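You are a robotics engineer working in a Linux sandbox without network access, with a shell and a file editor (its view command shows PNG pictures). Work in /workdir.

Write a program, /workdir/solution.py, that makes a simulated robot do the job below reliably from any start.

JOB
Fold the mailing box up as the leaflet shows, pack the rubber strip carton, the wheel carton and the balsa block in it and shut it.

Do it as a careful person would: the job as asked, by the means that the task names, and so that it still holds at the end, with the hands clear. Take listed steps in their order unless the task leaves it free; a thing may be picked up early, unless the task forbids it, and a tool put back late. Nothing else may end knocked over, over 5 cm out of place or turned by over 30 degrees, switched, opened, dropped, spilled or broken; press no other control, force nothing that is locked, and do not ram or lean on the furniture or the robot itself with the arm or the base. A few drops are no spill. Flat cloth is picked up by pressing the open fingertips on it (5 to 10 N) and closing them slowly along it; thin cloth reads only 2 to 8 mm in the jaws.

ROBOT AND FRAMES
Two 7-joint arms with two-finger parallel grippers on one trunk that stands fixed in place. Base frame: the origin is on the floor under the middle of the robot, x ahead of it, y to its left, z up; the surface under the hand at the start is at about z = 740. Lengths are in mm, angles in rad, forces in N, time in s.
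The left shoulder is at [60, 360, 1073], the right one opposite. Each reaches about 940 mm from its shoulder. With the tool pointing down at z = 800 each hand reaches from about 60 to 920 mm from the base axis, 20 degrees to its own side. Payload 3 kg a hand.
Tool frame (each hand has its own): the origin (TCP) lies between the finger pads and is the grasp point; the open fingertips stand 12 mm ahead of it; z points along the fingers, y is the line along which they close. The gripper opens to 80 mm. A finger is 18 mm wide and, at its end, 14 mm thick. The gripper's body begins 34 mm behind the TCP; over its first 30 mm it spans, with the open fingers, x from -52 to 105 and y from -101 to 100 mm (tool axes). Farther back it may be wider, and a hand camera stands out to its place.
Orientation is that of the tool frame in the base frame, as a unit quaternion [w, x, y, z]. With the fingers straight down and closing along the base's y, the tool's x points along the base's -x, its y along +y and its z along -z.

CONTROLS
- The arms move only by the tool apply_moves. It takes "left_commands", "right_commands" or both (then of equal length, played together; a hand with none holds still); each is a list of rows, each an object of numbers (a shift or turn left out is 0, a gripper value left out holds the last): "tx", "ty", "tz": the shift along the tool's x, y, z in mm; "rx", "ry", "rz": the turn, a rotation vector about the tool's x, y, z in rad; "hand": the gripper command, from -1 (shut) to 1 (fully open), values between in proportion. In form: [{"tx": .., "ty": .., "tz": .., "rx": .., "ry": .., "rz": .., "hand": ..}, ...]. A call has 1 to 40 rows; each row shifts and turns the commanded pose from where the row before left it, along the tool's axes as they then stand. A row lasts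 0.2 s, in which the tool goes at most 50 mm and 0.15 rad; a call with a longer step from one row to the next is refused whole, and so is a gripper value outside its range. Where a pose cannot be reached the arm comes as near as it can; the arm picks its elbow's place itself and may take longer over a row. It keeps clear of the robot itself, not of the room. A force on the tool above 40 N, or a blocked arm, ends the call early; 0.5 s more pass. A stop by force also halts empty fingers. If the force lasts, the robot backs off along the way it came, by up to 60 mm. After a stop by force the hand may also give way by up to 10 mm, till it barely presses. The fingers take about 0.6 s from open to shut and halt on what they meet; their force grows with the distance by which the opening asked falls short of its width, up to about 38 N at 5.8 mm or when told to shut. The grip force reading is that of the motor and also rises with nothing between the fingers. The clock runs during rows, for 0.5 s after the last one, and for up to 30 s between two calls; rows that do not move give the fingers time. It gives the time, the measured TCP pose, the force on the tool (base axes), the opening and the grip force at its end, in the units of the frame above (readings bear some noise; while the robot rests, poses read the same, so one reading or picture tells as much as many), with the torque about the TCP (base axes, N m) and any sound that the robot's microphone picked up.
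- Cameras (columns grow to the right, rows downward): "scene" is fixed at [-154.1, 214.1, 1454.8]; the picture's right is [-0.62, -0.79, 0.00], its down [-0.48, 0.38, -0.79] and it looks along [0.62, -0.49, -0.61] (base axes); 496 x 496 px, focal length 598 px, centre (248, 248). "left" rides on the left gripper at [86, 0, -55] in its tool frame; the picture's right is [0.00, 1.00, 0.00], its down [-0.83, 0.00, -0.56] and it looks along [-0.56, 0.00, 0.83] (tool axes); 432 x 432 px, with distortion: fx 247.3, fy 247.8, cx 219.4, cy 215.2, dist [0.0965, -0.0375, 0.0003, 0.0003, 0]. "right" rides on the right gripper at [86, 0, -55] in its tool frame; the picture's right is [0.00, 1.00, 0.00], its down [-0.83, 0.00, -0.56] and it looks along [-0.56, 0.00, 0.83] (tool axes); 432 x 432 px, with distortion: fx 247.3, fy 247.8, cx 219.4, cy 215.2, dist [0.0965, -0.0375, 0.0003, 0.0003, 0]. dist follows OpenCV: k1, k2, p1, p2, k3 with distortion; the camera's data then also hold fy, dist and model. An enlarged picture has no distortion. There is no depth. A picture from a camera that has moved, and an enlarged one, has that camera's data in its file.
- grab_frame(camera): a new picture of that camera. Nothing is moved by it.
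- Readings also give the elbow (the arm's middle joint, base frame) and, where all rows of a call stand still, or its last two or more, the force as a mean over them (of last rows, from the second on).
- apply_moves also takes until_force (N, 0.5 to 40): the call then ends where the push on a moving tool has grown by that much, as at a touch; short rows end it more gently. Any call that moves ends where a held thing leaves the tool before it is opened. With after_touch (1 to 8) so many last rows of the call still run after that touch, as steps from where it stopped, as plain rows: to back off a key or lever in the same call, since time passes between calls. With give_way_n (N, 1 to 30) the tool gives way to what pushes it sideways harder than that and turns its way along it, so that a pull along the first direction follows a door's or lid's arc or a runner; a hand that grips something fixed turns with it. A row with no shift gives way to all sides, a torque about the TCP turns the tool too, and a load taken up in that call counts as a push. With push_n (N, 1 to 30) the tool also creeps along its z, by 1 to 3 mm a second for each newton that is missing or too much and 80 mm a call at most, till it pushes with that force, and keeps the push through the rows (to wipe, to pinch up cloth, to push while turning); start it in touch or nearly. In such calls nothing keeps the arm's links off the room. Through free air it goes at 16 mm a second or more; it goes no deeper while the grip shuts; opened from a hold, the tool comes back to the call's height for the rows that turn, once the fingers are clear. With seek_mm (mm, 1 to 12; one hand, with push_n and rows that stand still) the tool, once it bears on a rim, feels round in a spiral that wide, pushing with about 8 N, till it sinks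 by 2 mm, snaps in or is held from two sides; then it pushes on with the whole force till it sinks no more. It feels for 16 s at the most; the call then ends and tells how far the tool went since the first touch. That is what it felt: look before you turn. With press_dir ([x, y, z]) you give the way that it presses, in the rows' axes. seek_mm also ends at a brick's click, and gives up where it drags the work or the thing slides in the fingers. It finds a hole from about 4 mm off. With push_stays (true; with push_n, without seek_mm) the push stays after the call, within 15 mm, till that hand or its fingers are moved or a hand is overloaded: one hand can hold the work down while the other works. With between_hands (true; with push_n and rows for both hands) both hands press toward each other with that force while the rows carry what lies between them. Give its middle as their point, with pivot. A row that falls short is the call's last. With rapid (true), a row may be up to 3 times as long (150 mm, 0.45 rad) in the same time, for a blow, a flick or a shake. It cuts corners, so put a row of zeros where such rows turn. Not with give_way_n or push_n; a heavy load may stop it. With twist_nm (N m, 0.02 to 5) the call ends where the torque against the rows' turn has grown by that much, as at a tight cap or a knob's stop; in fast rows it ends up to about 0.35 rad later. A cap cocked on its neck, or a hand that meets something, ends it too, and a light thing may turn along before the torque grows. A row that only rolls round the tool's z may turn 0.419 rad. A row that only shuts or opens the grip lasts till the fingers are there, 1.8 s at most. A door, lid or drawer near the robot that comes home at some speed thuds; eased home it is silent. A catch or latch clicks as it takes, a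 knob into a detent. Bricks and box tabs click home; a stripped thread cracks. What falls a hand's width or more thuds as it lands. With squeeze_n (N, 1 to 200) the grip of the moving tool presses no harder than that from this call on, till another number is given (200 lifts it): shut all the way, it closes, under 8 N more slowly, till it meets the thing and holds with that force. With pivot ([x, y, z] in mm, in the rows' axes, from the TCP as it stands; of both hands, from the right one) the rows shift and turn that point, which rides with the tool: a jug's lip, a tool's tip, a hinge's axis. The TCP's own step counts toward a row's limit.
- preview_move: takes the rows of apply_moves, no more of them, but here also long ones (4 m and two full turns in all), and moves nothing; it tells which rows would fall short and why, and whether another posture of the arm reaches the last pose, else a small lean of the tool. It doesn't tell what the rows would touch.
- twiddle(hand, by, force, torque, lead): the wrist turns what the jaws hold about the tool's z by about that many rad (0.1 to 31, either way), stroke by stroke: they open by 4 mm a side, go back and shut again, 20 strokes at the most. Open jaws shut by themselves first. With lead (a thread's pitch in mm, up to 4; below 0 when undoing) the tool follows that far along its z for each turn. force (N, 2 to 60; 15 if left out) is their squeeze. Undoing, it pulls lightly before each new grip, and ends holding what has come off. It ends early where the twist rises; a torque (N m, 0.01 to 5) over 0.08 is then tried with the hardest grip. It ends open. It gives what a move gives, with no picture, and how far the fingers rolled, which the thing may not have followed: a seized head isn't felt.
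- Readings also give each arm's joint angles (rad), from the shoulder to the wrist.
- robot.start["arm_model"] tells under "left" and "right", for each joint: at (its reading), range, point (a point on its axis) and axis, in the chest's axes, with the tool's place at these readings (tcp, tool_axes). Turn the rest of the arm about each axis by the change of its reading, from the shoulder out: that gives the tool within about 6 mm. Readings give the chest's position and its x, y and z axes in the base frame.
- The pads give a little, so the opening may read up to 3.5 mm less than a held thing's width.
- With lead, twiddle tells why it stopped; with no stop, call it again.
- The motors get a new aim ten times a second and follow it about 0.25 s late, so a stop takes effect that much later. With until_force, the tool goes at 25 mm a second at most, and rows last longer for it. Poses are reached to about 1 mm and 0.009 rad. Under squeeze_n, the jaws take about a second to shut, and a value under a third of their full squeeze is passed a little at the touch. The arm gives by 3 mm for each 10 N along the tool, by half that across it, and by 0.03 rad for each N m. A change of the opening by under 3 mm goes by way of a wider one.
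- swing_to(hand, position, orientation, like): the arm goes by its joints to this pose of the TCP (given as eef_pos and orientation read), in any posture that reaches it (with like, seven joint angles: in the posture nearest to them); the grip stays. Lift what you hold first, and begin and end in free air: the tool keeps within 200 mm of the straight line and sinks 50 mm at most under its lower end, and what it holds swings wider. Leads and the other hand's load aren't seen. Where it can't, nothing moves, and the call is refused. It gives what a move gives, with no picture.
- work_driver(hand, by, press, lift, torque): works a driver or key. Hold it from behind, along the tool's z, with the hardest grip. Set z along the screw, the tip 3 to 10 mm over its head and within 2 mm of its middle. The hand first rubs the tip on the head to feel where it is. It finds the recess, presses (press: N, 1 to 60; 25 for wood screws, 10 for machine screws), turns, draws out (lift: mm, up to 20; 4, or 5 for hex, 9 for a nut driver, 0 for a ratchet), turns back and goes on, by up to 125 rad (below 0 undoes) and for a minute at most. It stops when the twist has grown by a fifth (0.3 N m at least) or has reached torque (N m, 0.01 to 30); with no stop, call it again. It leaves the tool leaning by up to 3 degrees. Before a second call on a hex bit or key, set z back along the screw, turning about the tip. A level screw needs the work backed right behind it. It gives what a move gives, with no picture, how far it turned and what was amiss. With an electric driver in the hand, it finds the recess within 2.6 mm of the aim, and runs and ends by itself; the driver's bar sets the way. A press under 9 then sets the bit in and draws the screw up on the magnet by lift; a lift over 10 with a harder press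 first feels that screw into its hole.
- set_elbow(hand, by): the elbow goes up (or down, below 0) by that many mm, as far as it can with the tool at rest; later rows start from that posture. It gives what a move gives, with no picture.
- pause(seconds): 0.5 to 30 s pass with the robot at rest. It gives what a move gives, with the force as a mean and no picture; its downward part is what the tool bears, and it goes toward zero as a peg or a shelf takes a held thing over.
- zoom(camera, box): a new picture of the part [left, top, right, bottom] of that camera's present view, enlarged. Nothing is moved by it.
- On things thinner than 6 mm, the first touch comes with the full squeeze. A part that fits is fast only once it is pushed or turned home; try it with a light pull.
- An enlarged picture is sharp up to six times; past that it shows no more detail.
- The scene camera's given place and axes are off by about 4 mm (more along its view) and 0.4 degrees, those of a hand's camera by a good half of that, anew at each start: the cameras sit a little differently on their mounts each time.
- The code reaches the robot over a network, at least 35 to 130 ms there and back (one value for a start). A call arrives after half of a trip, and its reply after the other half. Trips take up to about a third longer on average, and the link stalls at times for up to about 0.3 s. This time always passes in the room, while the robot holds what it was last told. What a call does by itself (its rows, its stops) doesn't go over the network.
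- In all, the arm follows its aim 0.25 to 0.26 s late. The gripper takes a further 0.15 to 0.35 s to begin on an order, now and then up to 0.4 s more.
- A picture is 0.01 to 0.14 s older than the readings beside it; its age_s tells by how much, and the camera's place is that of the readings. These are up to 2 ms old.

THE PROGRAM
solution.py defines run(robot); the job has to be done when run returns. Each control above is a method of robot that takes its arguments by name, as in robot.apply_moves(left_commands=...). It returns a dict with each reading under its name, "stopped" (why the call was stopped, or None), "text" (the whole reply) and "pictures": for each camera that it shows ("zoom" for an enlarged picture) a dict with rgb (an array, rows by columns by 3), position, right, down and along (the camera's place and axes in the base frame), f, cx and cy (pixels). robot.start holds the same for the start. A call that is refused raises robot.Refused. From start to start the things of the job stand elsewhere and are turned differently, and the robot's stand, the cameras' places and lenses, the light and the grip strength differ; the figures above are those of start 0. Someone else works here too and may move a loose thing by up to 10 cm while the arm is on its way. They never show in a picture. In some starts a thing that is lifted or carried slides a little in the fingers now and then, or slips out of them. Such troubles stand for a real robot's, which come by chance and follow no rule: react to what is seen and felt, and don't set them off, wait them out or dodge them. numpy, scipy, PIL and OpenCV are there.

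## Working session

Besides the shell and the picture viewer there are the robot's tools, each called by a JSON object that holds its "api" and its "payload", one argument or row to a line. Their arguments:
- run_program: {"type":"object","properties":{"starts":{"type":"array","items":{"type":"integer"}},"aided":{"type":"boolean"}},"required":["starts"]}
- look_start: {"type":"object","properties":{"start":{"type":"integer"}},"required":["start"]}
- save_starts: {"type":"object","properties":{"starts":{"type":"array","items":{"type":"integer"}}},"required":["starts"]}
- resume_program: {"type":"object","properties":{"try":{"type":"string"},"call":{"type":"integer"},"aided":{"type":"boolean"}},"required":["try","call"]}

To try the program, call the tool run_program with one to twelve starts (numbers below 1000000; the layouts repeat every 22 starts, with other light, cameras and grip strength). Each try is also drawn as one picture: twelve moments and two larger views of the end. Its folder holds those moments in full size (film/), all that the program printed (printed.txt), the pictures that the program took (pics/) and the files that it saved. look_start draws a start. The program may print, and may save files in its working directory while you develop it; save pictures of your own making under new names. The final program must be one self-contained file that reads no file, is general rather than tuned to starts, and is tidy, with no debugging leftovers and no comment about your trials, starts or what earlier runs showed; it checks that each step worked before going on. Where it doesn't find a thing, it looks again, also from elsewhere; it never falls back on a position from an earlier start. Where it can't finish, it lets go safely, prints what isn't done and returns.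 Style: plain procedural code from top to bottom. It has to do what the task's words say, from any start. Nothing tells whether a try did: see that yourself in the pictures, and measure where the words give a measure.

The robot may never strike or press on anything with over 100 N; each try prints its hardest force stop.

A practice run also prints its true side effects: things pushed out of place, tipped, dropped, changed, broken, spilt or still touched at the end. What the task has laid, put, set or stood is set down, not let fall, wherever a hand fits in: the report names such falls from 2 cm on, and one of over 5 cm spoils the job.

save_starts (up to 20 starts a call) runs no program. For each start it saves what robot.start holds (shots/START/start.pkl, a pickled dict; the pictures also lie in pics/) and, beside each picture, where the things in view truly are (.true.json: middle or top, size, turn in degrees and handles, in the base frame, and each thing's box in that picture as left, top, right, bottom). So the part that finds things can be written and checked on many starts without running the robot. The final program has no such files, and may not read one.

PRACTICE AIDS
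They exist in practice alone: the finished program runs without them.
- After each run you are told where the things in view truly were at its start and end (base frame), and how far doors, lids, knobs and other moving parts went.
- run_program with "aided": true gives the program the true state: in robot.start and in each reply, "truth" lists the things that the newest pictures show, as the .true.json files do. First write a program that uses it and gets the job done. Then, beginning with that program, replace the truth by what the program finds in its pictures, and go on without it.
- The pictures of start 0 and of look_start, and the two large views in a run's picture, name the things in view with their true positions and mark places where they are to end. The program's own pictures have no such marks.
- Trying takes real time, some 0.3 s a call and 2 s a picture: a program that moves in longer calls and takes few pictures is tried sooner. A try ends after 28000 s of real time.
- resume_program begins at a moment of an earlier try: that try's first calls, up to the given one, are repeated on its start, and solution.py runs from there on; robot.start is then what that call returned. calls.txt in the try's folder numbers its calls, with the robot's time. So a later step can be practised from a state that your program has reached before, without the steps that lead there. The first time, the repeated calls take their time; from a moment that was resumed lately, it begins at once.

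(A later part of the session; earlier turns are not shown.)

```bash
cd /workdir/src; cat f_see.py g_find.py h_things.py i_look.py
```

```text
# ---------------------------------------------------------------- pictures

def prepare(picture, hand, joints):
    """Adds what the searches need: colours relative to the table's wood, and the arms that may hide things."""
    rgb = cv2.GaussianBlur(picture["rgb"].astype(np.float32), (0, 0), 0.6)
    red, green, blue = np.moveaxis(np.log(rgb + 8), 2, 0)
    if (rgb[..., 1] > 250).mean() > 0.4:        # over-exposed: only blue still tells wood from card
        green = np.where((rgb[..., 1] > 248) & (rgb[..., 2] < 246), blue + 0.3, green)
    red = np.where(rgb[..., 0] > 248, np.maximum(red, green + 0.62 * (green - blue)), red)
    colours = np.dstack([red - blue, green - (red + blue) / 2, green])      # warmth, greenness, brightness
    woody = colours[(colours[..., 0] > 0.25) & (colours[..., 0] < 0.8) & (abs(colours[..., 1] - 0.05) < 0.1)]
    wood = vec(0.5, 0.06, 5.1)
    if len(woody) > 2000:
        paleness = woody[:, 1] + 0.1 * woody[:, 2]      # the floor is darker and redder than the table
        wood = np.median(woody[paleness > np.percentile(paleness, 55)], 0)
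    arms = [np.c_[balls_of(arm, joints[arm]), BALLS[:, 4] + 6][BALL_LINK < (6 if arm == hand else 8)] for arm in SIDE]
    return dict(picture, hand=hand, rgb=rgb, colours=(colours - wood).astype(np.float32), arms=np.vstack(arms),
                axes=np.column_stack([picture["right"], picture["down"], picture["along"]]))


def take_picture(hand):
    return prepare(call("grab_frame", camera=hand)["pictures"][hand], hand, {arm: joints_of(arm) for arm in SIDE})


def project(picture, points, mount=None):
    """Pixels of points in the base frame, allowing for how the camera sits on its mount."""
    mount = S["mounts"][picture["hand"]] if mount is None else mount
    rays = ((points - picture["position"]) @ picture["axes"] - mount[:3]) @ Rotation.from_rotvec(mount[3:], degrees=True).as_matrix()
    x, y = np.clip(np.moveaxis(rays[..., :2] / np.maximum(rays[..., 2:], 1), -1, 0), -1.2, 1.2)
    k1, k2, p1, p2, k3 = picture["dist"]
    r2 = x * x + y * y
    grown = 1 + r2 * (k1 + r2 * (k2 + r2 * k3))
    return np.stack([picture["cx"] + picture["f"] * (x * grown + 2 * p1 * x * y + p2 * (r2 + 2 * x * x)),
                     picture["cy"] + picture["fy"] * (y * grown + p1 * (r2 + 2 * y * y) + 2 * p2 * x * y)], -1)


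def in_view(picture, points):
    """Which points the picture shows above its own fingers and past the arms."""
    pixels = project(picture, points)
    shown = (pixels.min(-1) > 3) & (pixels[..., 0] < picture["rgb"].shape[1] - 4) & (pixels[..., 1] < picture["cy"] + 0.23 * picture["fy"])
    rays = points - picture["position"]
    length = np.linalg.norm(rays, axis=-1)
    for ball in picture["arms"]:
        centre = ball[:3] - picture["position"]
        along = rays @ centre / length
        shown &= (centre @ centre - along ** 2 > ball[3] ** 2) | (along < 0) | (along > length + ball[3])
    return shown


def sample(image, pixels):
    pixels = pixels.astype(np.float32)
    return cv2.remap(image, pixels[..., 0], pixels[..., 1], cv2.INTER_LINEAR, borderMode=cv2.BORDER_REPLICATE)


def grid_points(corner, shape, cell, height):
    x, y = np.meshgrid(corner[0] + cell * np.arange(shape[0]), corner[1] + cell * np.arange(shape[1]), indexing="ij")
    return np.dstack([x, y, np.full(shape, TABLE + height)])


def from_above(picture, points):
    """The picture's colours at a grid of points, and which of them it shows."""
    return sample(picture["colours"], project(picture, points)), in_view(picture, points)


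def is_card(colours):
    return (colours[..., 0] < -0.22) & (colours[..., 0] > -0.75) & (abs(colours[..., 1] + 0.06) < 0.09) & (colours[..., 2] > -0.35)


def is_wood(colours):
    return (abs(colours[..., 0]) < 0.17) & (abs(colours[..., 1]) < 0.04) & (abs(colours[..., 2] + 0.15) < 0.45)


def is_floor(colours):
    return colours @ [-0.1, 1, 0.04] < -0.02


def to_cells(points):
    """Map cells of points, as OpenCV draws them."""
    return np.round((points[..., 1::-1] - MAP_CORNER[::-1]) / CELL).astype(np.int32)


def draw_box(place):
    """The map cells under the box as it is folded now."""
    drawn = np.zeros(MAP_SHAPE, np.uint8)
    for name, (rotation, shift) in panel_frames(S["angles"]).items():
        corners = np.c_[PANELS[name][3], np.zeros(len(PANELS[name][3]))] @ rotation.T + shift
        cv2.fillPoly(drawn, [to_cells(to_base(corners, place))], 1)
    return drawn


def grown(mask, by):
    size = 2 * int(abs(by) / CELL) + 1
    return (cv2.dilate if by > 0 else cv2.erode)(mask.astype(np.uint8), cv2.getStructuringElement(cv2.MORPH_ELLIPSE, (size, size)))


# ---------------------------------------------------------------- finding the box

def search_box(pictures):
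    """The place at which the box's outline best matches the card seen from above."""
    points = grid_points(MAP_CORNER, MAP_SHAPE, CELL, CARD)
    votes, views = np.zeros(MAP_SHAPE), np.zeros(MAP_SHAPE)
    for picture in pictures:
        colours, shown = from_above(picture, points)
        votes += shown * (2.0 * is_card(colours) - 1)
        views += shown
    card = (votes / np.maximum(views, 1)).astype(np.float32)
    middle, best = MAP_CORNER + 100 * CELL, (-np.inf, None)
    for yaw in range(-180, 180, 4):
        drawn = draw_box((*middle, yaw))[:201, :201]
        ring = grown(drawn, 24) - grown(drawn, 4)
        match = cv2.filter2D(card, -1, (drawn / drawn.sum() - ring / ring.sum()).astype(np.float32), borderType=cv2.BORDER_CONSTANT)
        if match.max() > best[0]:
            best = match.max(), vec(*(MAP_CORNER + CELL * vec(*np.unravel_index(match.argmax(), MAP_SHAPE))), yaw)
    return best[1]


def along_edge(start, end, spacing=7.0):
    count = int(np.linalg.norm(end - start) / spacing)
    return start + (np.arange(count)[:, None] + 1) / (count + 1) * (end - start)


def top_edge(name, angles):
    """Points along the cut edge that is uppermost when a panel stands, and the direction of that edge."""
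    start, end = (vec(*corner, CARD / 2) for corner in PANELS[name][3][TOP_EDGE[name]:][:2])
    rotation, shift = panel_frames(angles)[name]
    return along_edge(start, end, np.linalg.norm(end - start) / 14) @ rotation.T + shift, rotation @ (end - start)


def box_edges():
    """Points on the box's sharp edges, each with the edge's direction and the way out of the card.

    A flat panel shows as a bright rim against the table. The cut edge of a standing one and the slots for
    the tabs show as dark lines, which have no way out.
    """
    rows = []
    flat = [name for name in PANELS if lies_flat(name)]
    for name in flat:
        corners = np.c_[PANELS[name][3], np.full(len(PANELS[name][3]), CARD)]
        for start, end in zip(corners, np.roll(corners, -1, 0)):
            out = np.cross(end - start, UP) / np.linalg.norm(end - start)
            out *= np.sign(out @ (start - corners.mean(0)))
            for point in along_edge(start, end):
                beside = [other for other in PANELS if inside(PANELS[other][3], point + 5 * out)]
                if not beside or all(other in EARS.values() and other not in flat and PANELS[other][0] != name for other in beside):
                    rows.append([point - 0.6 * out, end - start, out])
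    covered = [ear for (_, sy), ear in EARS.items() if S["angles"]["inner wall" if sy < 0 else "lid"]]
    for name in TOP_EDGE:
        if 60 < S["angles"][name] < 120 and name not in covered and (PANELS[name][0] != "lid" or "lid" in flat):
            points, direction = top_edge(name, S["angles"])
            rows += [[point, direction, np.zeros(3)] for point in points]
    if S["angles"]["inner wall"] > 60:
        rows += [[point, heading(0), heading(-90)] for point in along_edge(vec(-85, -80.5, 47.5), vec(85, -80.5, 47.5), 5)]
    else:
        rows += [[vec(sx * x, -72.8, 2), heading(0), np.zeros(3)] for sx in SIDES for x in range(39, 69, 4)]
    return np.array(rows)


def unhidden(picture, points):
    """Which points of the box's frame no standing panel or arm hides."""
    shown = in_view(picture, to_base(points))
    for name, (rotation, shift) in panel_frames(S["angles"]).items():
        if not lies_flat(name):
            eye, flat = (to_box(picture["position"]) - shift) @ rotation - CARD / 2 * UP, (points - shift) @ rotation - CARD / 2 * UP
            share = eye[2] / (eye[2] - flat[:, 2] + 1e-9)
            shown &= ~((share > 0) & (share < 0.97) & inside(PANELS[name][3], eye + share[:, None] * (flat - eye)))
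    return shown


def across_edge(picture, points, directions):
    """The pixels of edge points and the picture's direction across the edge at each."""
    pixels = project(picture, points)
    along = project(picture, points + directions / np.linalg.norm(directions, axis=-1, keepdims=True)) - pixels
    return pixels, along[:, ::-1] * [1, -1] / (np.linalg.norm(along, axis=1, keepdims=True) + 1e-9)


def brown_line(picture, pixels, across, offsets):
    """How much darker and browner than its neighbours the picture is at offsets across an edge."""
    spread = max(2.0, 0.018 * picture["f"] * 180 / (picture["position"][2] - TABLE))
    left, middle, right = (sample(picture["colours"], pixels[:, None] + (offsets + aside)[:, None] * across[:, None])
                           for aside in (-spread, 0, spread))
    darker = (0.6 * np.minimum(left, right) + 0.4 * np.maximum(left, right) - middle)[..., 2]
    browner = [1.5 * (middle - beside)[..., 0] for beside in (left, right)]
    return np.clip(darker, np.minimum(*browner), np.maximum(*browner))


def match_edges(picture, edges, reach):
    """Looks across each edge for where it truly is. Gives the points found, their pixels and directions across."""
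    edges = edges[unhidden(picture, edges[:, 0]) & unhidden(picture, edges[:, 0] + 5 * edges[:, 2])]
    if len(edges) == 0:
        return np.zeros((0, 3)), np.zeros((0, 2)), np.zeros((0, 2)), 0
    points = to_base(edges[:, 0])
    pixels, across = across_edge(picture, points, edges[:, 1] @ frame()[1].T)
    outward = ((project(picture, to_base(edges[:, 0] + edges[:, 2])) - pixels) * across).sum(1)
    across *= np.where(outward < 0, -1, 1)[:, None]
    offsets = np.arange(-reach, reach + 0.1, 0.25)
    within, beyond = (sample(picture["rgb"][..., 2], pixels[:, None] + (offsets + aside)[:, None] * across[:, None]) for aside in (-1, 1))
    rim = (within - beyond) / (within.max(1, keepdims=True) + 10)
    strength = np.where(edges[:, 2].any(1)[:, None], rim, brown_line(picture, pixels, across, offsets) / 2)
    found = strength.max(1) > 0.04
    best = offsets[(strength * (1 - 0.3 * (offsets / reach) ** 2)).argmax(1)]
    return edges[found, 0], (pixels + best[:, None] * across)[found], across[found], len(edges)


def fit_box(pictures, slack=10.0, calibrate=False):
    """Fits the box's place to the edges in pictures, and with calibrate the cameras' mounts too.

    The slack is how far off the place may be. Gives the share of the edges that fit, or 0 if too few do.
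    """
    edges, before = box_edges(), S["box"].copy()
    mount_slack = np.tile([1.25, 1.25, 1.25, 0.125, 0.125, 0.125], 2)

    def misses(values):
        mounts = dict(zip(SIDE, values[3:].reshape(2, 6))) if calibrate else S["mounts"]
        return np.concatenate([((project(picture, to_base(points, values[:3]), mounts[picture["hand"]]) - pixels) * across).sum(1)
                               for picture, (points, pixels, across, _) in zip(pictures, matches)])

    def weighted(values):
        return np.r_[misses(values) * weights, (values[:3] - before) * [1, 1, 2.5] / slack, values[3:] / mount_slack[:len(values) - 3]]

    values = np.r_[S["box"], S["mounts"]["left"], S["mounts"]["right"]] if calibrate else S["box"].copy()
    for reach in (12, 8, 5, 3, 2) if slack > 5 else (5, 3, 2):
        matches = [match_edges(picture, edges, reach) for picture in pictures]
        for _ in range(2):
            weights = 1 / np.sqrt(1 + (misses(values) / (0.35 * reach)) ** 2)
            values = least_squares(weighted, values, method="lm").x
        S["box"] = values[:3]
        if calibrate:
            S["mounts"] = dict(zip(SIDE, values[3:].reshape(2, 6)))
    close, looked_for = (abs(misses(values)) < 1.3).sum(), sum(match[3] for match in matches)
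    S["fit"] = int(close), looked_for
    if close >= max(4 * slack, 0.5 * looked_for):
        return close / looked_for
    S["box"] = before
    return 0


def standing_angle(picture, name):
    """The angle at which a panel's cut edge shows best, or 0 if the panel does not stand."""
    angles, scores = np.arange(-30 if name in EARS.values() else 35, 120, 1.0), []
    for angle in angles:
        points, direction = top_edge(name, dict(S["angles"], **{name: angle}))
        pixels, across = across_edge(picture, to_base(points), frame()[1] @ direction)
        darkness = brown_line(picture, pixels, across, np.zeros(1))[:, 0][in_view(picture, to_base(points))]
        scores.append(np.clip(darkness, -0.1, 0.6).mean() if len(darkness) >= 5 else -0.1)
    scores = np.convolve(scores, [0.25, 0.5, 0.25], "same")
    S["score"] = scores.max()
    return max(angles[scores.argmax()], 0.0) if scores.max() > 0.06 else 0.0



# ---------------------------------------------------------------- finding the things and the free table

def shares_of(pictures, points, tests):
    """For each colour test, its mean over the pictures that show a grid point. Nearer pictures count more."""
    sums, total = np.zeros((len(tests), *points.shape[:2])), np.zeros(points.shape[:2])
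    for picture in pictures:
        colours, shown = from_above(picture, points)
        weight = shown * (500 / np.linalg.norm(points - picture["position"], axis=-1)) ** 4
        sums += [weight * test(colours) for test in tests]
        total += weight
    return (sums / np.maximum(total, 1e-9)).astype(np.float32)


def own_colour(name, colours, cell):
    """How much each colour is like a carton's printed band, or like balsa."""
    warmth, greenness, brightness = np.moveaxis(colours, -1, 0)
    tint = greenness - 0.15 * warmth            # zero for the table, for white card and for any blend of them
    if name == "balsa block":                   # paler than the wood around it, which may lie in a hand's shadow
        pale, wood = brightness - greenness - warmth / 2, is_wood(colours).astype(np.float32)
        pale -= cv2.GaussianBlur(pale * wood, (0, 0), 40 / cell) / (cv2.GaussianBlur(wood, (0, 0), 40 / cell) + 0.05)
        return np.clip(pale / 0.16, 0, 1) * (warmth > -0.29) * (greenness > -0.035) * (tint < 0.08)
    return np.clip(tint / (0.1 if name == "rubber strip carton" else -0.1) - 0.2, 0, 1) * (warmth > -0.55)


def match_thing(name, size, printed, pictures, middle, reach, cell):
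    """How well and at which place (x, y, yaw) a thing's upper face shows best. It is the printed one, or a plain one."""
    length, width, height = size
    corner = middle[:2] - reach
    points = grid_points(corner, [int(2 * reach / cell)] * 2, cell, height)
    own, card, wood = shares_of(pictures, points, [lambda colours: own_colour(name, colours, cell), is_card, is_wood])
    in_box = inside(PANELS["bottom"][3], to_box(points) / 1.05)
    card = np.maximum(card, in_box * (1 - own) * (1 - wood))        # the bottom lies in the walls' shade
    if name != "balsa block":                   # a wide patch of the colour belongs to something else
        own *= 1 - grown(grown(own > 0.5, -32 * CELL / cell), 44 * CELL / cell)
    else:                                       # any wood in the box is the block; its dark sides count with the table
        own = np.where(in_box, wood, own)
        wood = cv2.morphologyEx(wood, cv2.MORPH_CLOSE, np.ones([2 * int(11 / cell) + 1] * 2))
    ground = np.maximum(wood, card * map_at(grown(draw_box(S["box"]), 20), points))
    offsets = np.dstack(np.meshgrid(*[cell * np.arange(-int(56 / cell), int(56 / cell) + 1)] * 2, indexing="ij"))
    best = 0, None
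    for yaw in np.arange(0, 360 if printed else 180, 2 * cell):
        x, y = np.moveaxis(offsets @ turn(UP, yaw)[:2, :2], -1, 0)
        past_end, past_side = abs(x) - length / 2, abs(y) - width / 2
        face = np.clip(0.5 - np.maximum(past_end, past_side) / cell, 0, 1)
        ends, sides = ((one > 1) & (one < 10) & (other < 0) for one, other in ((past_end, past_side), (past_side, past_end)))
        if not printed:
            around, parts = np.maximum(ground - own, 0), [(own, face), (own, face)]
        else:
            band, margin = (face * np.clip(0.5 + (sign * y - width / 4) / cell, 0, 1) for sign in (1, -1))
            around, parts = np.maximum(ground, 0.6 * own), [(own, band), (card, margin), (np.maximum(card, own), face)]
            parts.append((np.minimum(0.6 + own, 1.15), (abs(y) < 7) & (abs(x) < length / 3)))       # the lettering
        parts += [(np.sqrt(around), strip & (axis * sign > 0)) for strip, axis in ((ends, x), (sides, y)) for sign in (1, -1)]
        match = np.prod([cv2.filter2D(image, -1, (part / part.sum()).astype(np.float32), borderType=cv2.BORDER_CONSTANT)
                         for image, part in parts], 0)
        if match.max() > best[0]:
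            best = match.max(), vec(*corner + cell * vec(*np.unravel_index(match.argmax(), match.shape)), yaw)
    return best


def search_thing(name, pictures, middle, reach, cell):
    """The place of a thing, or None if nothing looks like it. One that may have fallen can lie on any face."""
    length, width, height = size = THINGS[name][0]
    faces = [(size, name != "balsa block")]
    if name in S["sizes"]:
        faces += [(size, False), ((length, height, width), False), ((width, height, length), False)]
    (score, place), size = max(((match_thing(name, *face, pictures, middle, reach, cell), face[0]) for face in faces), key=lambda found: found[0][0])
    S["score"] = score
    if score < 0.13:
        return None
    if name in S["sizes"]:
        S["sizes"][name] = size
    return place


def draw_thing(name, place):
    drawn = np.zeros(MAP_SHAPE, np.uint8)
    corners = vec((1, 1, 0), (1, -1, 0), (-1, -1, 0), (-1, 1, 0)) * THINGS[name][0] / 2
    return cv2.fillPoly(drawn, [to_cells(to_base(corners, place))], 1)


def distance_from(mask):
    return CELL * cv2.distanceTransform(1 - mask.astype(np.uint8), cv2.DIST_L2, 5)


def map_table(pictures):
    """Maps where the table is bare, where other things lie on it and where the tall leaflets stand."""
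    points = grid_points(MAP_CORNER, MAP_SHAPE, CELL, 0)
    wood, card, floor, seen = shares_of(pictures, points, [is_wood, is_card, is_floor, lambda colours: 1])
    ours = grown(draw_box(S["box"]), 8)
    for name, place in S["things"].items():
        ours |= grown(draw_thing(name, place), 16)
    tabletop = np.where(ours, 0, wood * (1 - floor) - floor)
    best = -np.inf, None
    for azimuth in range(-60, 61):                  # the front edge is the line that best parts table from floor
        ahead = np.clip(points @ heading(azimuth) / CELL, 0, 200).astype(int)
        step = np.correlate(np.bincount(ahead.ravel(), tabletop.ravel()), [-1] * 5 + [1] * 5)[25:120]
        if step.max() > best[0]:
            best = step.max(), ahead >= step.argmax() + 30
    behind_edge = grown(best[1], -8) > 0
    bare = grown(grown((wood > 0.25) | (ours > 0), 8), -8) > 0
    tall = grown(grown(grown((card > 0.5) & (ours == 0), 12), -56), 52) & ~bare
    tall |= grown(tall, 200) & (seen < 0.5)
    strewn = grown(grown(~bare & behind_edge, -8), 8)
    S["table"] = distance_from(1 - grown(grown(bare & best[1] & (grown(floor * (1 - ours) > 0.6, -4) == 0), -24), 24))
    S["clutter"] = [(42, distance_from(strewn)), (110, distance_from(grown(strewn, -64))), (275, distance_from(tall))]


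# ---------------------------------------------------------------- looking

BASE = (0, 0, 0)            # the place whose frame has the base's axes


def view_option(point, camera, height, place=None, **more):
    """The pose in which a hand's camera looks down from a height above a point."""
    rotation = tool(camera, 21, camera + 180)
    return dict(more, rotation=rotation, point=point, poses=[tips_at(vec(*point, height) - rotation @ vec(86, 0, -55 - TIP), rotation, place)])


def look_from(point, height, place=None, cameras=(90, -90, 0, 180), **more):
    """A picture from above a point, or from as near to it as an arm comes."""
    for aside in (0, 70, 140, 220, 300):
        chosen = choose([view_option(point + aside * heading(azimuth)[:2], camera, height, place, **more)
                         for camera in cameras for azimuth in (range(0, 360, 60) if aside else [0])])
        if chosen:
            break
    go(chosen)
    return take_picture(chosen[0]["hand"])


def look_over_table(ahead):
    """Two pictures from high up that together show the table."""
    go(choose([view_option((ahead, 230), 90, 560, BASE, hand="left")], [view_option((ahead, -270), -90, 560, BASE, hand="right")]))
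    return [take_picture(hand) for hand in SIDE]


def find_thing(name, pictures):
    """Finds a thing in the pictures, or else in new ones from other places, which join them."""
    for point in ((450, -450), (700, -250), (700, 50), (450, -100), (450, 300), None):
        place = search_thing(name, pictures, vec(640, -120), 600, CELL)
        if place is not None:
            S["things"][name] = place
            return
        if point is None:
            raise RuntimeError(f"the {name} is not to be seen")
        pictures.append(look_from(point, 440, BASE))


def survey():
    """Finds the flat blank and the things, calibrates the hand cameras on the blank and maps the table."""
    for hand in SIDE:
        lift(hand, 340)
    pictures = look_over_table(560 - 50 * (S["failures"] % 3))
    S["box"] = search_box(pictures)
    pictures += [look_from(vec(0, 90), 440, cameras=[90], hand="left"), look_from(vec(0, 210), 440, cameras=[0, 180], hand="left"),
                 look_from(vec(0, -70), 440, cameras=[-90], hand="right"), look_from(vec(0, -230), 440, cameras=[0, 180], hand="right")]
    S["box"] = search_box(pictures[2:])
    if not fit_box(pictures[2:], calibrate=True):
        S["box"] = None
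        raise RuntimeError("the box is not to be seen")
    for name in THINGS:
        find_thing(name, pictures)
    pictures.append(look_from(np.mean(list(S["things"].values()), 0)[:2], 500, BASE))
    for name in THINGS:
        find_thing(name, pictures)
    map_table(pictures)


def shows_all_of(picture, place):
    return in_view(picture, to_base([50 * heading(azimuth) + 27 * UP for azimuth in range(0, 360, 45)], place)).all()


def find_box():
    """Finds the box again from above, and the things that lie around it. Gives the picture."""
    pictures = [look_from(vec(0, 0 if S["angles"]["lid"] else 120 if S["packed"] else 45), 420)]
    before = S["box"]
    if fit_box(pictures) < 0.72:                # it may have been pushed
        pictures.append(look_from(vec(0, 0 if S["packed"] else 150), 500))
        best = 0, before
        for guess in [search_box(pictures)] + [vec(*to_base((x, y, 0), before)[:2], before[2]) for x in (-30, 0, 30) for y in range(-60, 61, 30)]:
            S["box"] = guess
            share = fit_box(pictures) if np.linalg.norm((guess - before) * [1, 1, 3]) < 220 else 0
            best = (share, S["box"]) if share > best[0] else best
        S["box"] = best[1]
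        if not best[0]:
            raise RuntimeError("the box is not to be seen")
    for name, place in S["things"].items():
        seen = search_thing(name, pictures, place, 170, CELL) if shows_all_of(pictures[0], place) else None
        if seen is not None and shows_all_of(pictures[0], seen):
            S["things"][name] = seen
    return pictures[0]


def glance(options):
    """Checks the box's place from where the hands hover. In a repeated step the box has just been found from above."""
    if not fit_box([take_picture(option["hand"]) for option in options if "rotation" in option], slack=1.0) and not S["failures"]:
        raise RuntimeError("the box is not where it was")
```

```bash
cd /workdir/src; cat j_carry.py k_fold.py n_run.py x_dev.py
```

```text
# ---------------------------------------------------------------- holding and shifting the box

def press_options(points, cameras=(90, -90), width=20, lean=0, toward=0, cost=0):
    """Ways to hold the box down with the fingertips."""
    options = []
    for x, y in points:
        for camera in cameras:
            rotation = tool(camera, lean, toward)
            point = vec(x, y, CARD + half_width(rotation, UP))
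            if map_at(S["table"], to_base(point)) > 20:
                touch = tips_at(point, rotation)
                options.append(dict(poses=[raised(touch, HOVER - point[2]), touch], point=point, rotation=rotation, width=width, cost=cost))
    return options


def press(hand, touch, width, force):
    """Sets the fingertips, a width apart, on a surface and bears down on it."""
    move(hand, [raised(touch, 55), raised(touch, 14), raised(touch, 4)], grip=width)
    move(hand, [(2 * S["aim"][hand][0] - pose_of(hand)[0] - 6 * UP, touch[1])], step=1.3)
    bear_down(hand, force)


def pinch_option(sx, y, rotation, **more):
    point = vec(96.5 * sx, y, 23)
    grasp = tips_at(point, rotation)
    return dict(more, poses=[raised(grasp, HOVER - 23), grasp], point=point, rotation=rotation, sx=sx)


def pinch(option):
    """Takes a side wall between the fingers. The wall comes upright, and the box shifts to suit."""
    hand, grasp = option["hand"], tips_at(option["point"], option["rotation"])
    move(hand, [raised(grasp, 50)], grip=30 if S["packed"] else 44)
    move(hand, [grasp], step=25)
    set_grip(hand, 0)
    if not 1.2 < width_of(hand) < 6:
        raise RuntimeError("the side wall is not between the fingers")


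def taken_cells(names):
    """The map cells under the named things and under all that is no part of the job, but for what the box overlaps."""
    clutter = (S["clutter"][0][1] == 0) & (grown(draw_box(S["box"]), 24 if S["failures"] else 0) == 0)
    return np.any([draw_thing(name, S["things"][name]) for name in names] + [clutter], 0)


def best_places(places, costs, now):
    """The cheapest places that differ well from each other and from the present one."""
    best = [now]
    for place in places[np.argsort(costs)]:
        if len(best) < 16 and all(np.linalg.norm((place - other) * [1, 1, 2]) > 40 for other in best):
            best.append(place)
    return best[1:]


def places_for_box():
    """Places to which the box can slide without touching anything, the handiest for the arms first."""
    rim = np.vstack(cv2.findContours(draw_box(S["box"]), cv2.RETR_LIST, cv2.CHAIN_APPROX_NONE)[0])[::3, 0, ::-1]
    rim = to_box(np.c_[MAP_CORNER + CELL * rim, np.zeros(len(rim))])
    free = distance_from(taken_cells(S["things"]))

    def spread(points, places):
        c, s = cos(places[:, 2:]), sin(places[:, 2:])
        return places[:, None, :2] + np.dstack([c * points[:, 0] - s * points[:, 1], s * points[:, 0] + c * points[:, 1]])

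    places = np.stack(np.meshgrid(np.arange(360, 680, 15.0), np.arange(-330, 300, 15.0), np.arange(-30, 91, 10.0)), -1).reshape(-1, 3)
    borne = vec((-90, -80), (90, -80), (-90, 80), (90, 80), (0, 200 if S["packed"] else -120))
    places = places[map_at(S["table"], spread(borne, places)).min(1) > 12]
    least = np.minimum(map_at(free, spread(rim, S["box"][None])) - 3, 12)
    for share in np.linspace(1, 0.1, 10):
        places = places[(map_at(free, spread(rim, S["box"] + share * (places - S["box"]))) >= least).all(1)]
    middle = spread(vec((0, 110 if S["packed"] else -30)), places)[:, 0]
    cost = (((middle - [500, 0]) / [70, 150]) ** 2).sum(1) + (places[:, 2] / 30) ** 2 + (((places - S["box"]) / [300, 300, 90]) ** 2).sum(1)
    cost += (np.maximum(40 - map_at(free, spread(rim, places)).min(1), 0) / 18) ** 2
    cost += (np.maximum(300 - map_at(S["clutter"][-1][1], places), 0) / 30) ** 2
    cost += (np.maximum(210 - spread(rim, places)[..., 0].min(1), 0) / 20) ** 2
    return best_places(places, cost, S["box"])


def carry_options(place):
    options = []
    for sx in (sx for sx in SIDES if S["angles"][SIDES[sx]] > 60):
        for camera in (90, -90):
            option = pinch_option(sx, 28, tool(camera), spare=list(PANELS))
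            option["poses"] += [tips_at(option["point"], option["rotation"], S["box"] + share * (place - S["box"])) for share in (0.5, 1)]
            options.append(option)
    return options


def carry(chosen, place):
    """Slides the box to a place by a side wall."""
    go(chosen)
    glance(chosen)
    work, start = chosen[0], S["box"]
    pinch(work)
    move(work["hand"], [tips_at(work["point"], work["rotation"], start + share * (place - start)) for share in np.linspace(0.1, 1, 10)], step=20)
    S["box"] = place.copy()
    set_grip(work["hand"], 30)
    lift(work["hand"])
    find_box()


def get_ready(options_for, *arguments):
    """Brings the hands over a step's start. Where no postures reach, the box is first shifted to where some do."""
    chosen, here = choose(*options_for(*arguments)), S["box"]
    for place in places_for_box() if chosen is None else []:
        way = choose(carry_options(place))
        S["box"] = place
        suits = way and choose(*options_for(*arguments))
        S["box"] = here
        if suits:
            carry(way, place)
            chosen = choose(*options_for(*arguments))
            break
    go(chosen)
    return chosen


# ---------------------------------------------------------------- folding the sides, ears, wings and flap

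def length_of(name):
    """From a panel's crease to its far edge."""
    _, crease, outward, outline = PANELS[name]
    return ((np.array(outline) - crease) @ heading(outward)[:2]).max()


def edge_pose(name, work, out, height):
    """Shut fingertips at a height, their face at a distance outward of a panel's crease."""
    _, crease, outward, _ = PANELS[name]
    way = heading(outward)
    point = vec(*crease, height) + work["at"] * abs(heading(outward + 90)) + (out + half_width(work["rotation"], way)) * way
    return tips_at(point, work["rotation"])


def pushing_pose(name, work, angle):
    """Where the fingers stand when they have pushed a panel round to an angle."""
    if name in EARS.values():
        sx, sy = next(key for key in EARS if EARS[key] == name)
        side = min(S["angles"][SIDES[sx]], 84) - np.interp(angle, [0, 60, 110, 150], [0, 8, 8, 0])
        rotation, shift = panel_frames({**S["angles"], name: angle, SIDES[sx]: side})[name]     # drawn upward, its corner clears the bottom
        fingers = work["rotation"]
        away = -panel_frames({**S["angles"], name: max(angle, 20)})[name][0][:, 2] * [1, 1, 0]
        corner = sum(half * fingers[:, k] * np.clip(3 * fingers[:, k] @ away, -1, 1) for k, half in ((0, 9), (1, 13.3)))
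        return tips_at(rotation @ vec(120 * sx, 113 * sy - 2, 0) + shift + corner * [1, 1, 0], fingers)
    length = length_of(name)
    if angle > 90:
        return edge_pose(name, work, (length - 11) * cos(angle) - 0.5 * sin(angle), 1.5 + (length - 11) * sin(angle) + 0.5 * cos(angle))
    return edge_pose(name, work, length * cos(angle) + 1.5 * sin(angle) - np.interp(angle, [40, 60, 90], [6, 3, 2]),
                     max(length * sin(angle) - np.interp(angle, [40, 60, 90], [7, 10, 11]), 2))


def fold_options(name):
    """The ways to push a panel round with one hand while the other holds the box down."""
    (x, y), outward = PANELS[name][1:3]
    if name in EARS.values():
        works = [dict(rotation=tool(camera)) for camera in (90, -90, 0, 180)]
        works += [dict(rotation=tool(toward + 180, 20, toward), cost=30) for toward in (outward, PANELS[PANELS[name][0]][2])]
        holds = (press_options([(0, -0.8 * y)]) + press_options([(0, 148 if y < 0 else -105)], cost=5)
                 + press_options([(0, 245)], cost=20))
    elif name in SIDES.values():
        works = [dict(at=at, rotation=tool(camera), cost=15 * (camera % 180 == 0)) for at in (-62, 62) for camera in (90, -90, outward + 180)]
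        holds = press_options([(-x / 8, -52), (-x / 8, 52)], width=44) + press_options([(-0.6 * x, -58), (-0.6 * x, 58)], cost=25)
    elif name in WINGS.values():
        works = [dict(at=181, rotation=tool(-90)), dict(at=243, rotation=tool(90))]
        holds = (press_options([(-x / 4, 245)], [90], lean=25, toward=90) + press_options([(-0.53 * x, 255)], [90], cost=10)
                 + press_options([(-0.53 * x, 168)], [-90], cost=10) + press_options([(-0.53 * x, 152)], [-90], cost=30))
    else:
        works = [dict(at=at, rotation=tool(camera)) for at in (-58, 58) for camera in (90, 90 - 90 * np.sign(at))]
        holds = sum((press_options([(at, 185)], [90 - 90 * np.sign(at)]) + press_options([(at, 163)], [-90], cost=25) for at in (-49, 49)), [])
    for work in works:
        first = pushing_pose(name, work, -40) if name in EARS.values() else edge_pose(name, work, length_of(name) + 13, 1)
        hover = raised(first, TABLE + HOVER + TIP - first[0][2])
        work.update(poses=[hover, first] + [pushing_pose(name, work, angle) for angle in (50, 90, 125, 160)], spare=[name])
    return works, holds


def feel_edge(name, work, length):
    """Slides the fingertips in just above the table till they bear on a panel's edge.

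    Gives the edge's distance from the crease and the fingertips' height, or None if no edge lies there.
    """
    hand, way = work["hand"], heading(PANELS[name][2])
    above = max(tips_of(hand)[2], 4)
    move(hand, [edge_pose(name, work, length + 13, height) for height in (above, min(above, 14), 4)], grip=0)
    move(hand, [edge_pose(name, work, length + 9, 2.5)], step=3)
    height = 0.8 - 0.7 * (tips_of(hand)[2] - 2.5)
    for out in np.arange(length + 3, length - 18, -4):
        move(hand, [edge_pose(name, work, out, height)], step=2.5)
        if force_on(hand) @ way > 3.5 + max(force_on(hand)[2] - 1, 0):
            found = out + (pose_of(hand)[0] - S["aim"][hand][0]) @ frame()[1] @ way
            return np.clip(found, length - 9, length + 3), height
        height += 0.6 * (0.8 - tips_of(hand)[2])
    return None


def raise_edge(name, work):
    """Lifts a panel by its edge, if it lies flat, so that it stays up far enough for the fingers to get behind it."""
    hand, way = work["hand"], heading(PANELS[name][2])
    for bite in (6.5, 8, 8):
        felt = feel_edge(name, work, length_of(name))
        if felt is None:
            return
        length, height = felt
        arc = [edge_pose(name, work, (length - bite) * cos(angle), (length - bite + 3) * sin(angle) + height)
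               for angle in (0, 3, 7, 13, 20, 27, 34, 42)]
        move(hand, arc[:6], step=5)
        if force_on(hand) @ way > 2.5:
            move(hand, arc[6:] + [edge_pose(name, work, length + 4, length / 2)], step=9)
            felt = feel_edge(name, work, length_of(name))
            if felt is not None:                # the push has shifted the box a little
                S["box"] = S["box"] + [*(frame()[1] @ way * min(felt[0] + 1 - length_of(name), 0))[:2], 0]
            return
        move(hand, [edge_pose(name, work, length + 13, length / 2)], step=12)
    raise RuntimeError(f"the {name} slips off the fingers")


def stand_up(name, over, least):
    """Folds a panel well past upright, so that it springs back to no less than the least angle."""
    chosen = work, hold = get_ready(fold_options, name)
    hand, begin = work["hand"], -40 if name in EARS.values() else 14
    glance(chosen)
    press(hold["hand"], tips_at(hold["point"], hold["rotation"]), hold["width"], 19)
    if name in EARS.values():
        move(hand, [raised(pushing_pose(name, work, begin), 50), pushing_pose(name, work, begin)], grip=0)
    else:
        raise_edge(name, work)
    if S["angles"][name] > 45:                  # it was folded before, but not far enough
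        over = min(over + 4 * S["failures"], 154 if name in SIDES.values() else 176)
    move(hand, [pushing_pose(name, work, angle) for angle in np.r_[begin:50:7, 50:over - 6:13]], step=12)
    move(hand, [pushing_pose(name, work, over)], step=3)
    call("pause", seconds=10)
    move(hand, [pushing_pose(name, work, angle) for angle in np.linspace(over, 0.66 * over - 35, 5)[1:]], step=20)
    S["angles"][name] = 45.0
    lift_both(hand)
    S["angles"][name] = standing_angle(find_box(), name)
    if S["angles"][name] < least:
        raise RuntimeError(f"the {name} does not stay up")


# ---------------------------------------------------------------- rolling the front wall

def roll_point(front, top, inner, along):
    """A point along the inner wall, outward of the front crease and up, with the three creases at these angles."""
    angles = np.cumsum([front, top, inner])
    return vec(45, 6.7, along) @ np.c_[cos(angles), sin(angles)] + [0, 1.5]


def jaw_pose(work, out, height, width=0, lean=0, tilt=0):
    """Jaws that close across the front wall, the inner finger's far face at a distance outward of the front crease.

    The hand leans across the wall, and tilts along it, away from its camera.
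    """
    rotation = turn(heading(0), lean) @ work["rotation"] @ turn((0, 1, 0), tilt)
    return tips_at(vec(work["at"], -79 - out, height) - (width / 2 + 13.3) * turn(heading(0), lean)[:, 1], rotation)


def side_pose(work, out, height):
    """Shut fingertips outward of the side that the other hand does not hold."""
    return tips_at(vec(-work["pair"] * (107 + out), -50, height), work["rotation"])


def roll_options():
    works = [dict(at=at, pair=sx, rotation=tool(camera), cost=abs(at) / 2, spare=["front wall", "wall top", "inner wall", SIDES[-sx]])
             for at in (-25, -5, 5, 25) for sx in SIDES for camera in (0, 180)]
    for work in works:
        work["poses"] = [jaw_pose(work, 109, HOVER), side_pose(work, 26, 35), jaw_pose(work, 109, 1), jaw_pose(work, 0, 85, 44),
                         jaw_pose(work, -40, 6, 28), jaw_pose(work, -22, 9, 10, tilt=15)]
    return works, [pinch_option(sx, 50, tool(90, 15, 90), pair=sx, spare=[SIDES[sx]]) for sx in SIDES]


def raise_front_wall(work):
    """Lifts the front wall by its edge and lets it settle, then gets behind it and opens the jaws under its edge."""
    hand = work["hand"]
    shapes = (0, 0, 0), (2, 1, 1), (5, 2, 1), (9, 3, 2), (16, 5, 4), (28, 9, 7), (42, 13, 10), (54, 16, 12)
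    bites = vec((4.5, 0), (4.5, 0), (4.5, 0), (4, 0.5), (3.5, 2), (3, 4), (2.5, 5.5), (2.5, 6.5))
    for harder in (0, 1, 2, 2.5):
        felt = feel_edge("front wall", work, 95.5)
        length, height = felt or (95.5, 2.0)
        edge = np.array([roll_point(*shape, max(length, 92) - 51.7) for shape in shapes])
        if felt:
            move(hand, [jaw_pose(work, *point) for point in edge - bites + [-harder, height - 1.8]], step=9, rest=3)
            slipped = force_on(hand)[1] > -1.0
            move(hand, [jaw_pose(work, *point) for point in (edge[6] - [0, 7], edge[5] - [0, 7], (length + 3, edge[4, 1]), (length + 3, 16))], step=20)
            if slipped:
                continue
        move(hand, [jaw_pose(work, *point) for point in edge[4:] - [2, 11]], step=14)
        move(hand, [S["aim"][hand]], grip=44, rest=6)
        if np.linalg.norm(force_on(hand)) > 2.2:
            return
    raise RuntimeError("the front wall slips off the fingers")


def lock_inner_wall(work):
    """Folds the inner wall down between the jaws and presses its tabs home with the palm. Tells whether they clicked."""
    hand, clicks = work["hand"], S["clicks"]
    move(hand, [jaw_pose(work, out, up, 44) for out, up in ((-39, 27), (-40, 18), (-40, 6))], step=6)
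    for _ in range(3):
        for height in (6, 8, 10, 12):           # a slight pull upward eases the tabs along the bottom
            move(hand, [jaw_pose(work, -16.3, height)], step=2, grip=0, rest=4, squeeze_n=200)
            if width_of(hand) < 9.8:
                break
        move(hand, [jaw_pose(work, -16.3, 7, tilt=15)], step=2, squeeze_n=12)
        for height in np.arange(5, -7, -2):
            if force_on(hand)[2] < 22 and S["clicks"] < clicks + 2:
                move(hand, [jaw_pose(work, -16.3, height, tilt=15)], step=1.5)
        if S["clicks"] > clicks:
            break
    set_grip(hand, 26, squeeze_n=200)
    return S["clicks"] > clicks


def roll_front_wall():
    """Brings the front wall up, rolls its top and the inner wall over the ears and presses the tabs home."""
    if S["angles"]["inner wall"] > 90:
        return
    chosen = work, hold = get_ready(roll_options)
    hand = work["hand"]
    glance(chosen)
    pinch(hold)
    bear_down(hold["hand"], 20)
    if not gets_through(hand, work["poses"][1:]):
        raise RuntimeError("the arms would be in each other's way")
    move(hand, [side_pose(work, 26, 85), side_pose(work, 26, 35)], grip=0)      # a side that sags lifts its ear into the roll
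    move(hand, [side_pose(work, 0, 35)], step=6, rest=5)
    move(hand, [side_pose(work, 16, 40), side_pose(work, 16, 85), jaw_pose(work, 109, 85)])
    if S["angles"]["inner wall"]:               # it was rolled before and has sprung half open
        move(hand, [jaw_pose(work, -8, 24, 70)], grip=70)
        move(hand, [jaw_pose(work, face - 83.3, up, 70) for face, up in ((50, 26), (40, 32), (28, 37), (14, 41), (1.5, 43))], step=6)
        move(hand, [jaw_pose(work, -56, 43, 44)], step=3, grip=44)
    else:
        raise_front_wall(work)
        S["angles"].update({"front wall": 52.0, "wall top": 55.0, "inner wall": 34.0})
        shapes = (77, 20, 10, 34), (81, 35, 13, 33), (83, 52, 16, 32), (85, 66, 22, 32), (86, 76, 30, 32)
        move(hand, [jaw_pose(work, *roll_point(*shape), 44, lean) for shape, lean in zip(shapes, (4, 4, 0, 0, -4))], step=8)
        move(hand, [jaw_pose(work, -36, 38, 44)], step=6)
    if not lock_inner_wall(work):
        raise RuntimeError("the tabs did not click home")
    S["angles"].update({"front wall": 89.0, "wall top": 87.0, "inner wall": 94.0})
    S["angles"].update(dict.fromkeys([*SIDES.values(), EARS[-1, -1], EARS[1, -1]], 89.0))
    set_grip(hold["hand"], 30)
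    lift_both(hand)


# ---------------------------------------------------------------- the job

def job_steps():
    """The steps in the leaflet's order; the side that the arms reach where the blank lies comes first."""
    sides = sorted(SIDES.values(), key=lambda name: choose(*fold_options(name)) is None)
    return ([(f"fold up the {name}", stand_up, name, 146, 72) for name in sides]
            + [(f"fold in the {name}", stand_up, name, 156 + 6 * sy, 80 + 2 * sy) for (_, sy), name in EARS.items()]
            + [("roll in the front wall", roll_front_wall)]
            + [(f"pack the {name}", pack, name) for name in THINGS]
            + [(f"crease the {name}", stand_up, name, 165, 90) for name in WINGS.values()]
            + [("crease the flap", stand_up, "flap", 100, 42), ("shut the lid", shut_lid)])


def attempt(title, step, *arguments):
    """Does a step, and after a mishap backs off, looks again and repeats it. Tells whether it got done."""
    S.update(tried=[], barred=[])
    for failures in range(10):
        S["failures"] = failures
        try:
            if failures:
                back_off()
                if step is not survey:
                    find_box()
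            step(*arguments)
            return True
        except (RuntimeError, S["robot"].Refused) as mishap:
            print(f"{title}: {mishap}")
    return False


def withdraw():
    back_off()
    go(choose([{"poses": [PARK["left"]], "hand": "left"}]))


def run(robot):
    S.update(robot=robot, readings=dict(robot.start), clicks=0, box=None, things={}, packed=[], sizes={},
             angles=dict.fromkeys(PANELS, 0.0), mounts={hand: np.zeros(6) for hand in SIDE}, clutter=[(275, np.zeros(MAP_SHAPE))])
    S["aim"] = {hand: pose_of(hand) for hand in SIDE}
    steps = job_steps() if attempt("find the box and the things", survey) else [("the whole job", None)]
    while steps and steps[0][1] and attempt(*steps[0]):
        steps.pop(0)
    try:
        withdraw()
    except (RuntimeError, robot.Refused) as mishap:
        print(f"withdraw the hands: {mishap}")
    print("Not done: " + ", ".join(title for title, *_ in steps) if steps else "The box is packed and shut.")


# ================================================================ development overlay
import pickle, base64, zlib, time, traceback
np.set_printoptions(precision=1, suppress=True, linewidth=200)
D = dict(n=0, T={}, pics=[], step=0, verbose=True, resume=None, stop=None)
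SH = {'left side': 'LS', 'right side': 'RS', 'left front ear': 'LF', 'right front ear': 'RF', 'left back ear': 'LB', 'right back ear': 'RB',
      'front wall': 'FW', 'wall top': 'WT', 'inner wall': 'IW', 'back wall': 'BW', 'lid': 'LID', 'left lid wing': 'LW', 'right lid wing': 'RW', 'lid flap': 'FL'}
def log(*a):
    D.setdefault('log', []).append(f"[{D['n']} {S['readings']['t']:.0f}s] " + ' '.join(str(x) for x in a))
    open('log.txt', 'a').write(D['log'][-1] + '\n')
def angs():
    return ' '.join(f"{v}{D['T']['mailing box ' + k]['now']:.0f}" for k, v in SH.items() if 'mailing box ' + k in D['T'] and abs(D['T']['mailing box ' + k]['now']) > 1.5)
def boxerr():
    t = D['T'].get('mailing box')
    if t is None or S['box'] is None: return ''
    return f"box off {to_box(t['centre'])[:2]} yaw {t['yaw'] - S['box'][2]:.1f} z {t['centre'][2] - 741:.0f} tilt {t['tilt']}"
def short(o): return o['hand'][0] + (str(round(np.degrees(np.arctan2(*o['rotation'][1::-1, 0])))) + (f"@{o['at']}" if 'at' in o else '') + (f"@{o['point'][0]:.0f},{o['point'][1]:.0f}" if 'point' in o else '') if 'rotation' in o else '-')
_call = call
def call(control, **a):
    try: r = _call(control, **a)
    except S['robot'].Refused as e:
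        log('REFUSED', control, str(e)[:200]); raise
    D['n'] += 1
    for t in r.get('truth') or []: D['T'][t['name']] = t
    if 'out of reach' in r['text'] or 'fall short' in r['text']: log('SHORT', [l for l in r['text'].split('\n') if 'out of reach' in l or 'fall short' in l][0][:200])
    if r['stopped']: log('STOP', control, r['stopped'][:110])
    for line in r['text'].split('\n'):
        if 'heard' in line: log('SOUND', line[:100])
    if D['verbose'] and control in ('apply_moves', 'pause') and S['box'] is not None:
        h = next((k[:-9] for k in a if k.endswith('_commands')), D.get('h', 'left')); D['h'] = h
        log('   .', h[0], 'tips', tips_of(h), 'F', force_on(h), f'w {width_of(h):.1f}', '| other F', force_on(OTHER[h]), '|', angs(), '|', boxerr())
    return r
_take = take_picture
def take_picture(hand):
    p = dict(call("grab_frame", camera=hand)["pictures"][hand]); j = {arm: joints_of(arm) for arm in SIDE}
    D['pics'].append(dict(p, hand=hand, joints=j, n=D['n'], T=dict(D['T']), box=None if S['box'] is None else S['box'].copy(), angles=dict(S['angles']), mounts=dict(S['mounts']), things=dict(S['things'])))
    return prepare(p, hand, j)
_go = go
def go(options):
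    if options: log('go', *[short(o) for o in options])
    _go(options)
_fit = fit_box
def fit_box(pictures, **k):
    before = S['box'].copy(); ok = _fit(pictures, **k); (ok or k) and log('fit', round(ok, 2), S['fit'], 'moved', S['box'] - before, boxerr()); return ok
_sa = standing_angle
def standing_angle(picture, name):
    a = _sa(picture, name); log('angle', name, a, f"score {S['score']:.2f}", '|', angs()); return a
_st = search_thing
def search_thing(name, pictures, middle, reach, cell):
    p = _st(name, pictures, middle, reach, cell); t = D['T'].get(name)
    if p is not None or reach != 170: log('thing', name, p, f"score {S['score']:.2f}", S['sizes'].get(name, ''), t and name in S['sizes'] and f"z {t['centre'][2]}" or '', '' if t is None or p is None else f"err {p[:2] - t['centre'][:2]} {(p[2] - t['yaw'] + 90) % 180 - 90:.0f}"); return p
_carry = carry
def carry(chosen, place):
    log('CARRY', S['box'], place); _carry(chosen, place)
_attempt = attempt
def attempt(title, step, *a):
    if D['stop'] is not None and D['step'] >= D['stop']: return False
    log('=====', D['step'], title); t0 = time.process_time()
    ok = _attempt(title, step, *a); D['step'] += 1
    log('done' if ok else 'FAILED', title, f'cpu {time.process_time() - t0:.0f}', angs(), boxerr())
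    pickle.dump(dict(S={k: v for k, v in S.items() if k not in ('robot', 'readings')}, n=D['n'], step=D['step'], T=D['T'], done=D.setdefault('done', []) + [title]), open(f"state{D['step']:02d}.pkl", 'wb'))
    D['done'].append(title)
    if step is survey: pickle.dump(dict(pics=D['pics'], T=D['T']), open('survey.pkl', 'wb'))
    return ok
_print = print
def print(*a):
    log('PRINT', *a); _print(f"[{D['n']}]", str(a[0])[:130] if 'Traceback' not in str(a[0]) and 'line' not in str(a[0]) else a[0], *a[1:])
_run = run
def run(robot):
    for t in robot.start.get('truth') or []: D['T'][t['name']] = t
    try:
        if D['resume'] is None: _run(robot)
        else:
            st = pickle.loads(zlib.decompress(base64.b64decode(D['resume'])))
            S.update({'sizes': {}, **st['S']}, tried=[], barred=[], robot=robot, readings=dict(robot.start)); D.update(n=st['n'], step=st['step'], T=st['T'], done=st['done'])
            if 'experiment' in globals(): experiment()
            else:
                steps = [s for s in job_steps() if s[0] not in D['done']]
                while steps and attempt(*steps[0]): steps.pop(0)
                withdraw(); print('left:', [s[0] for s in steps])
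    except Exception:
        print(traceback.format_exc()[-900:])
    pickle.dump(D['pics'], open('pics.pkl', 'wb'))
    _print('t', S['readings']['t'], angs())
```

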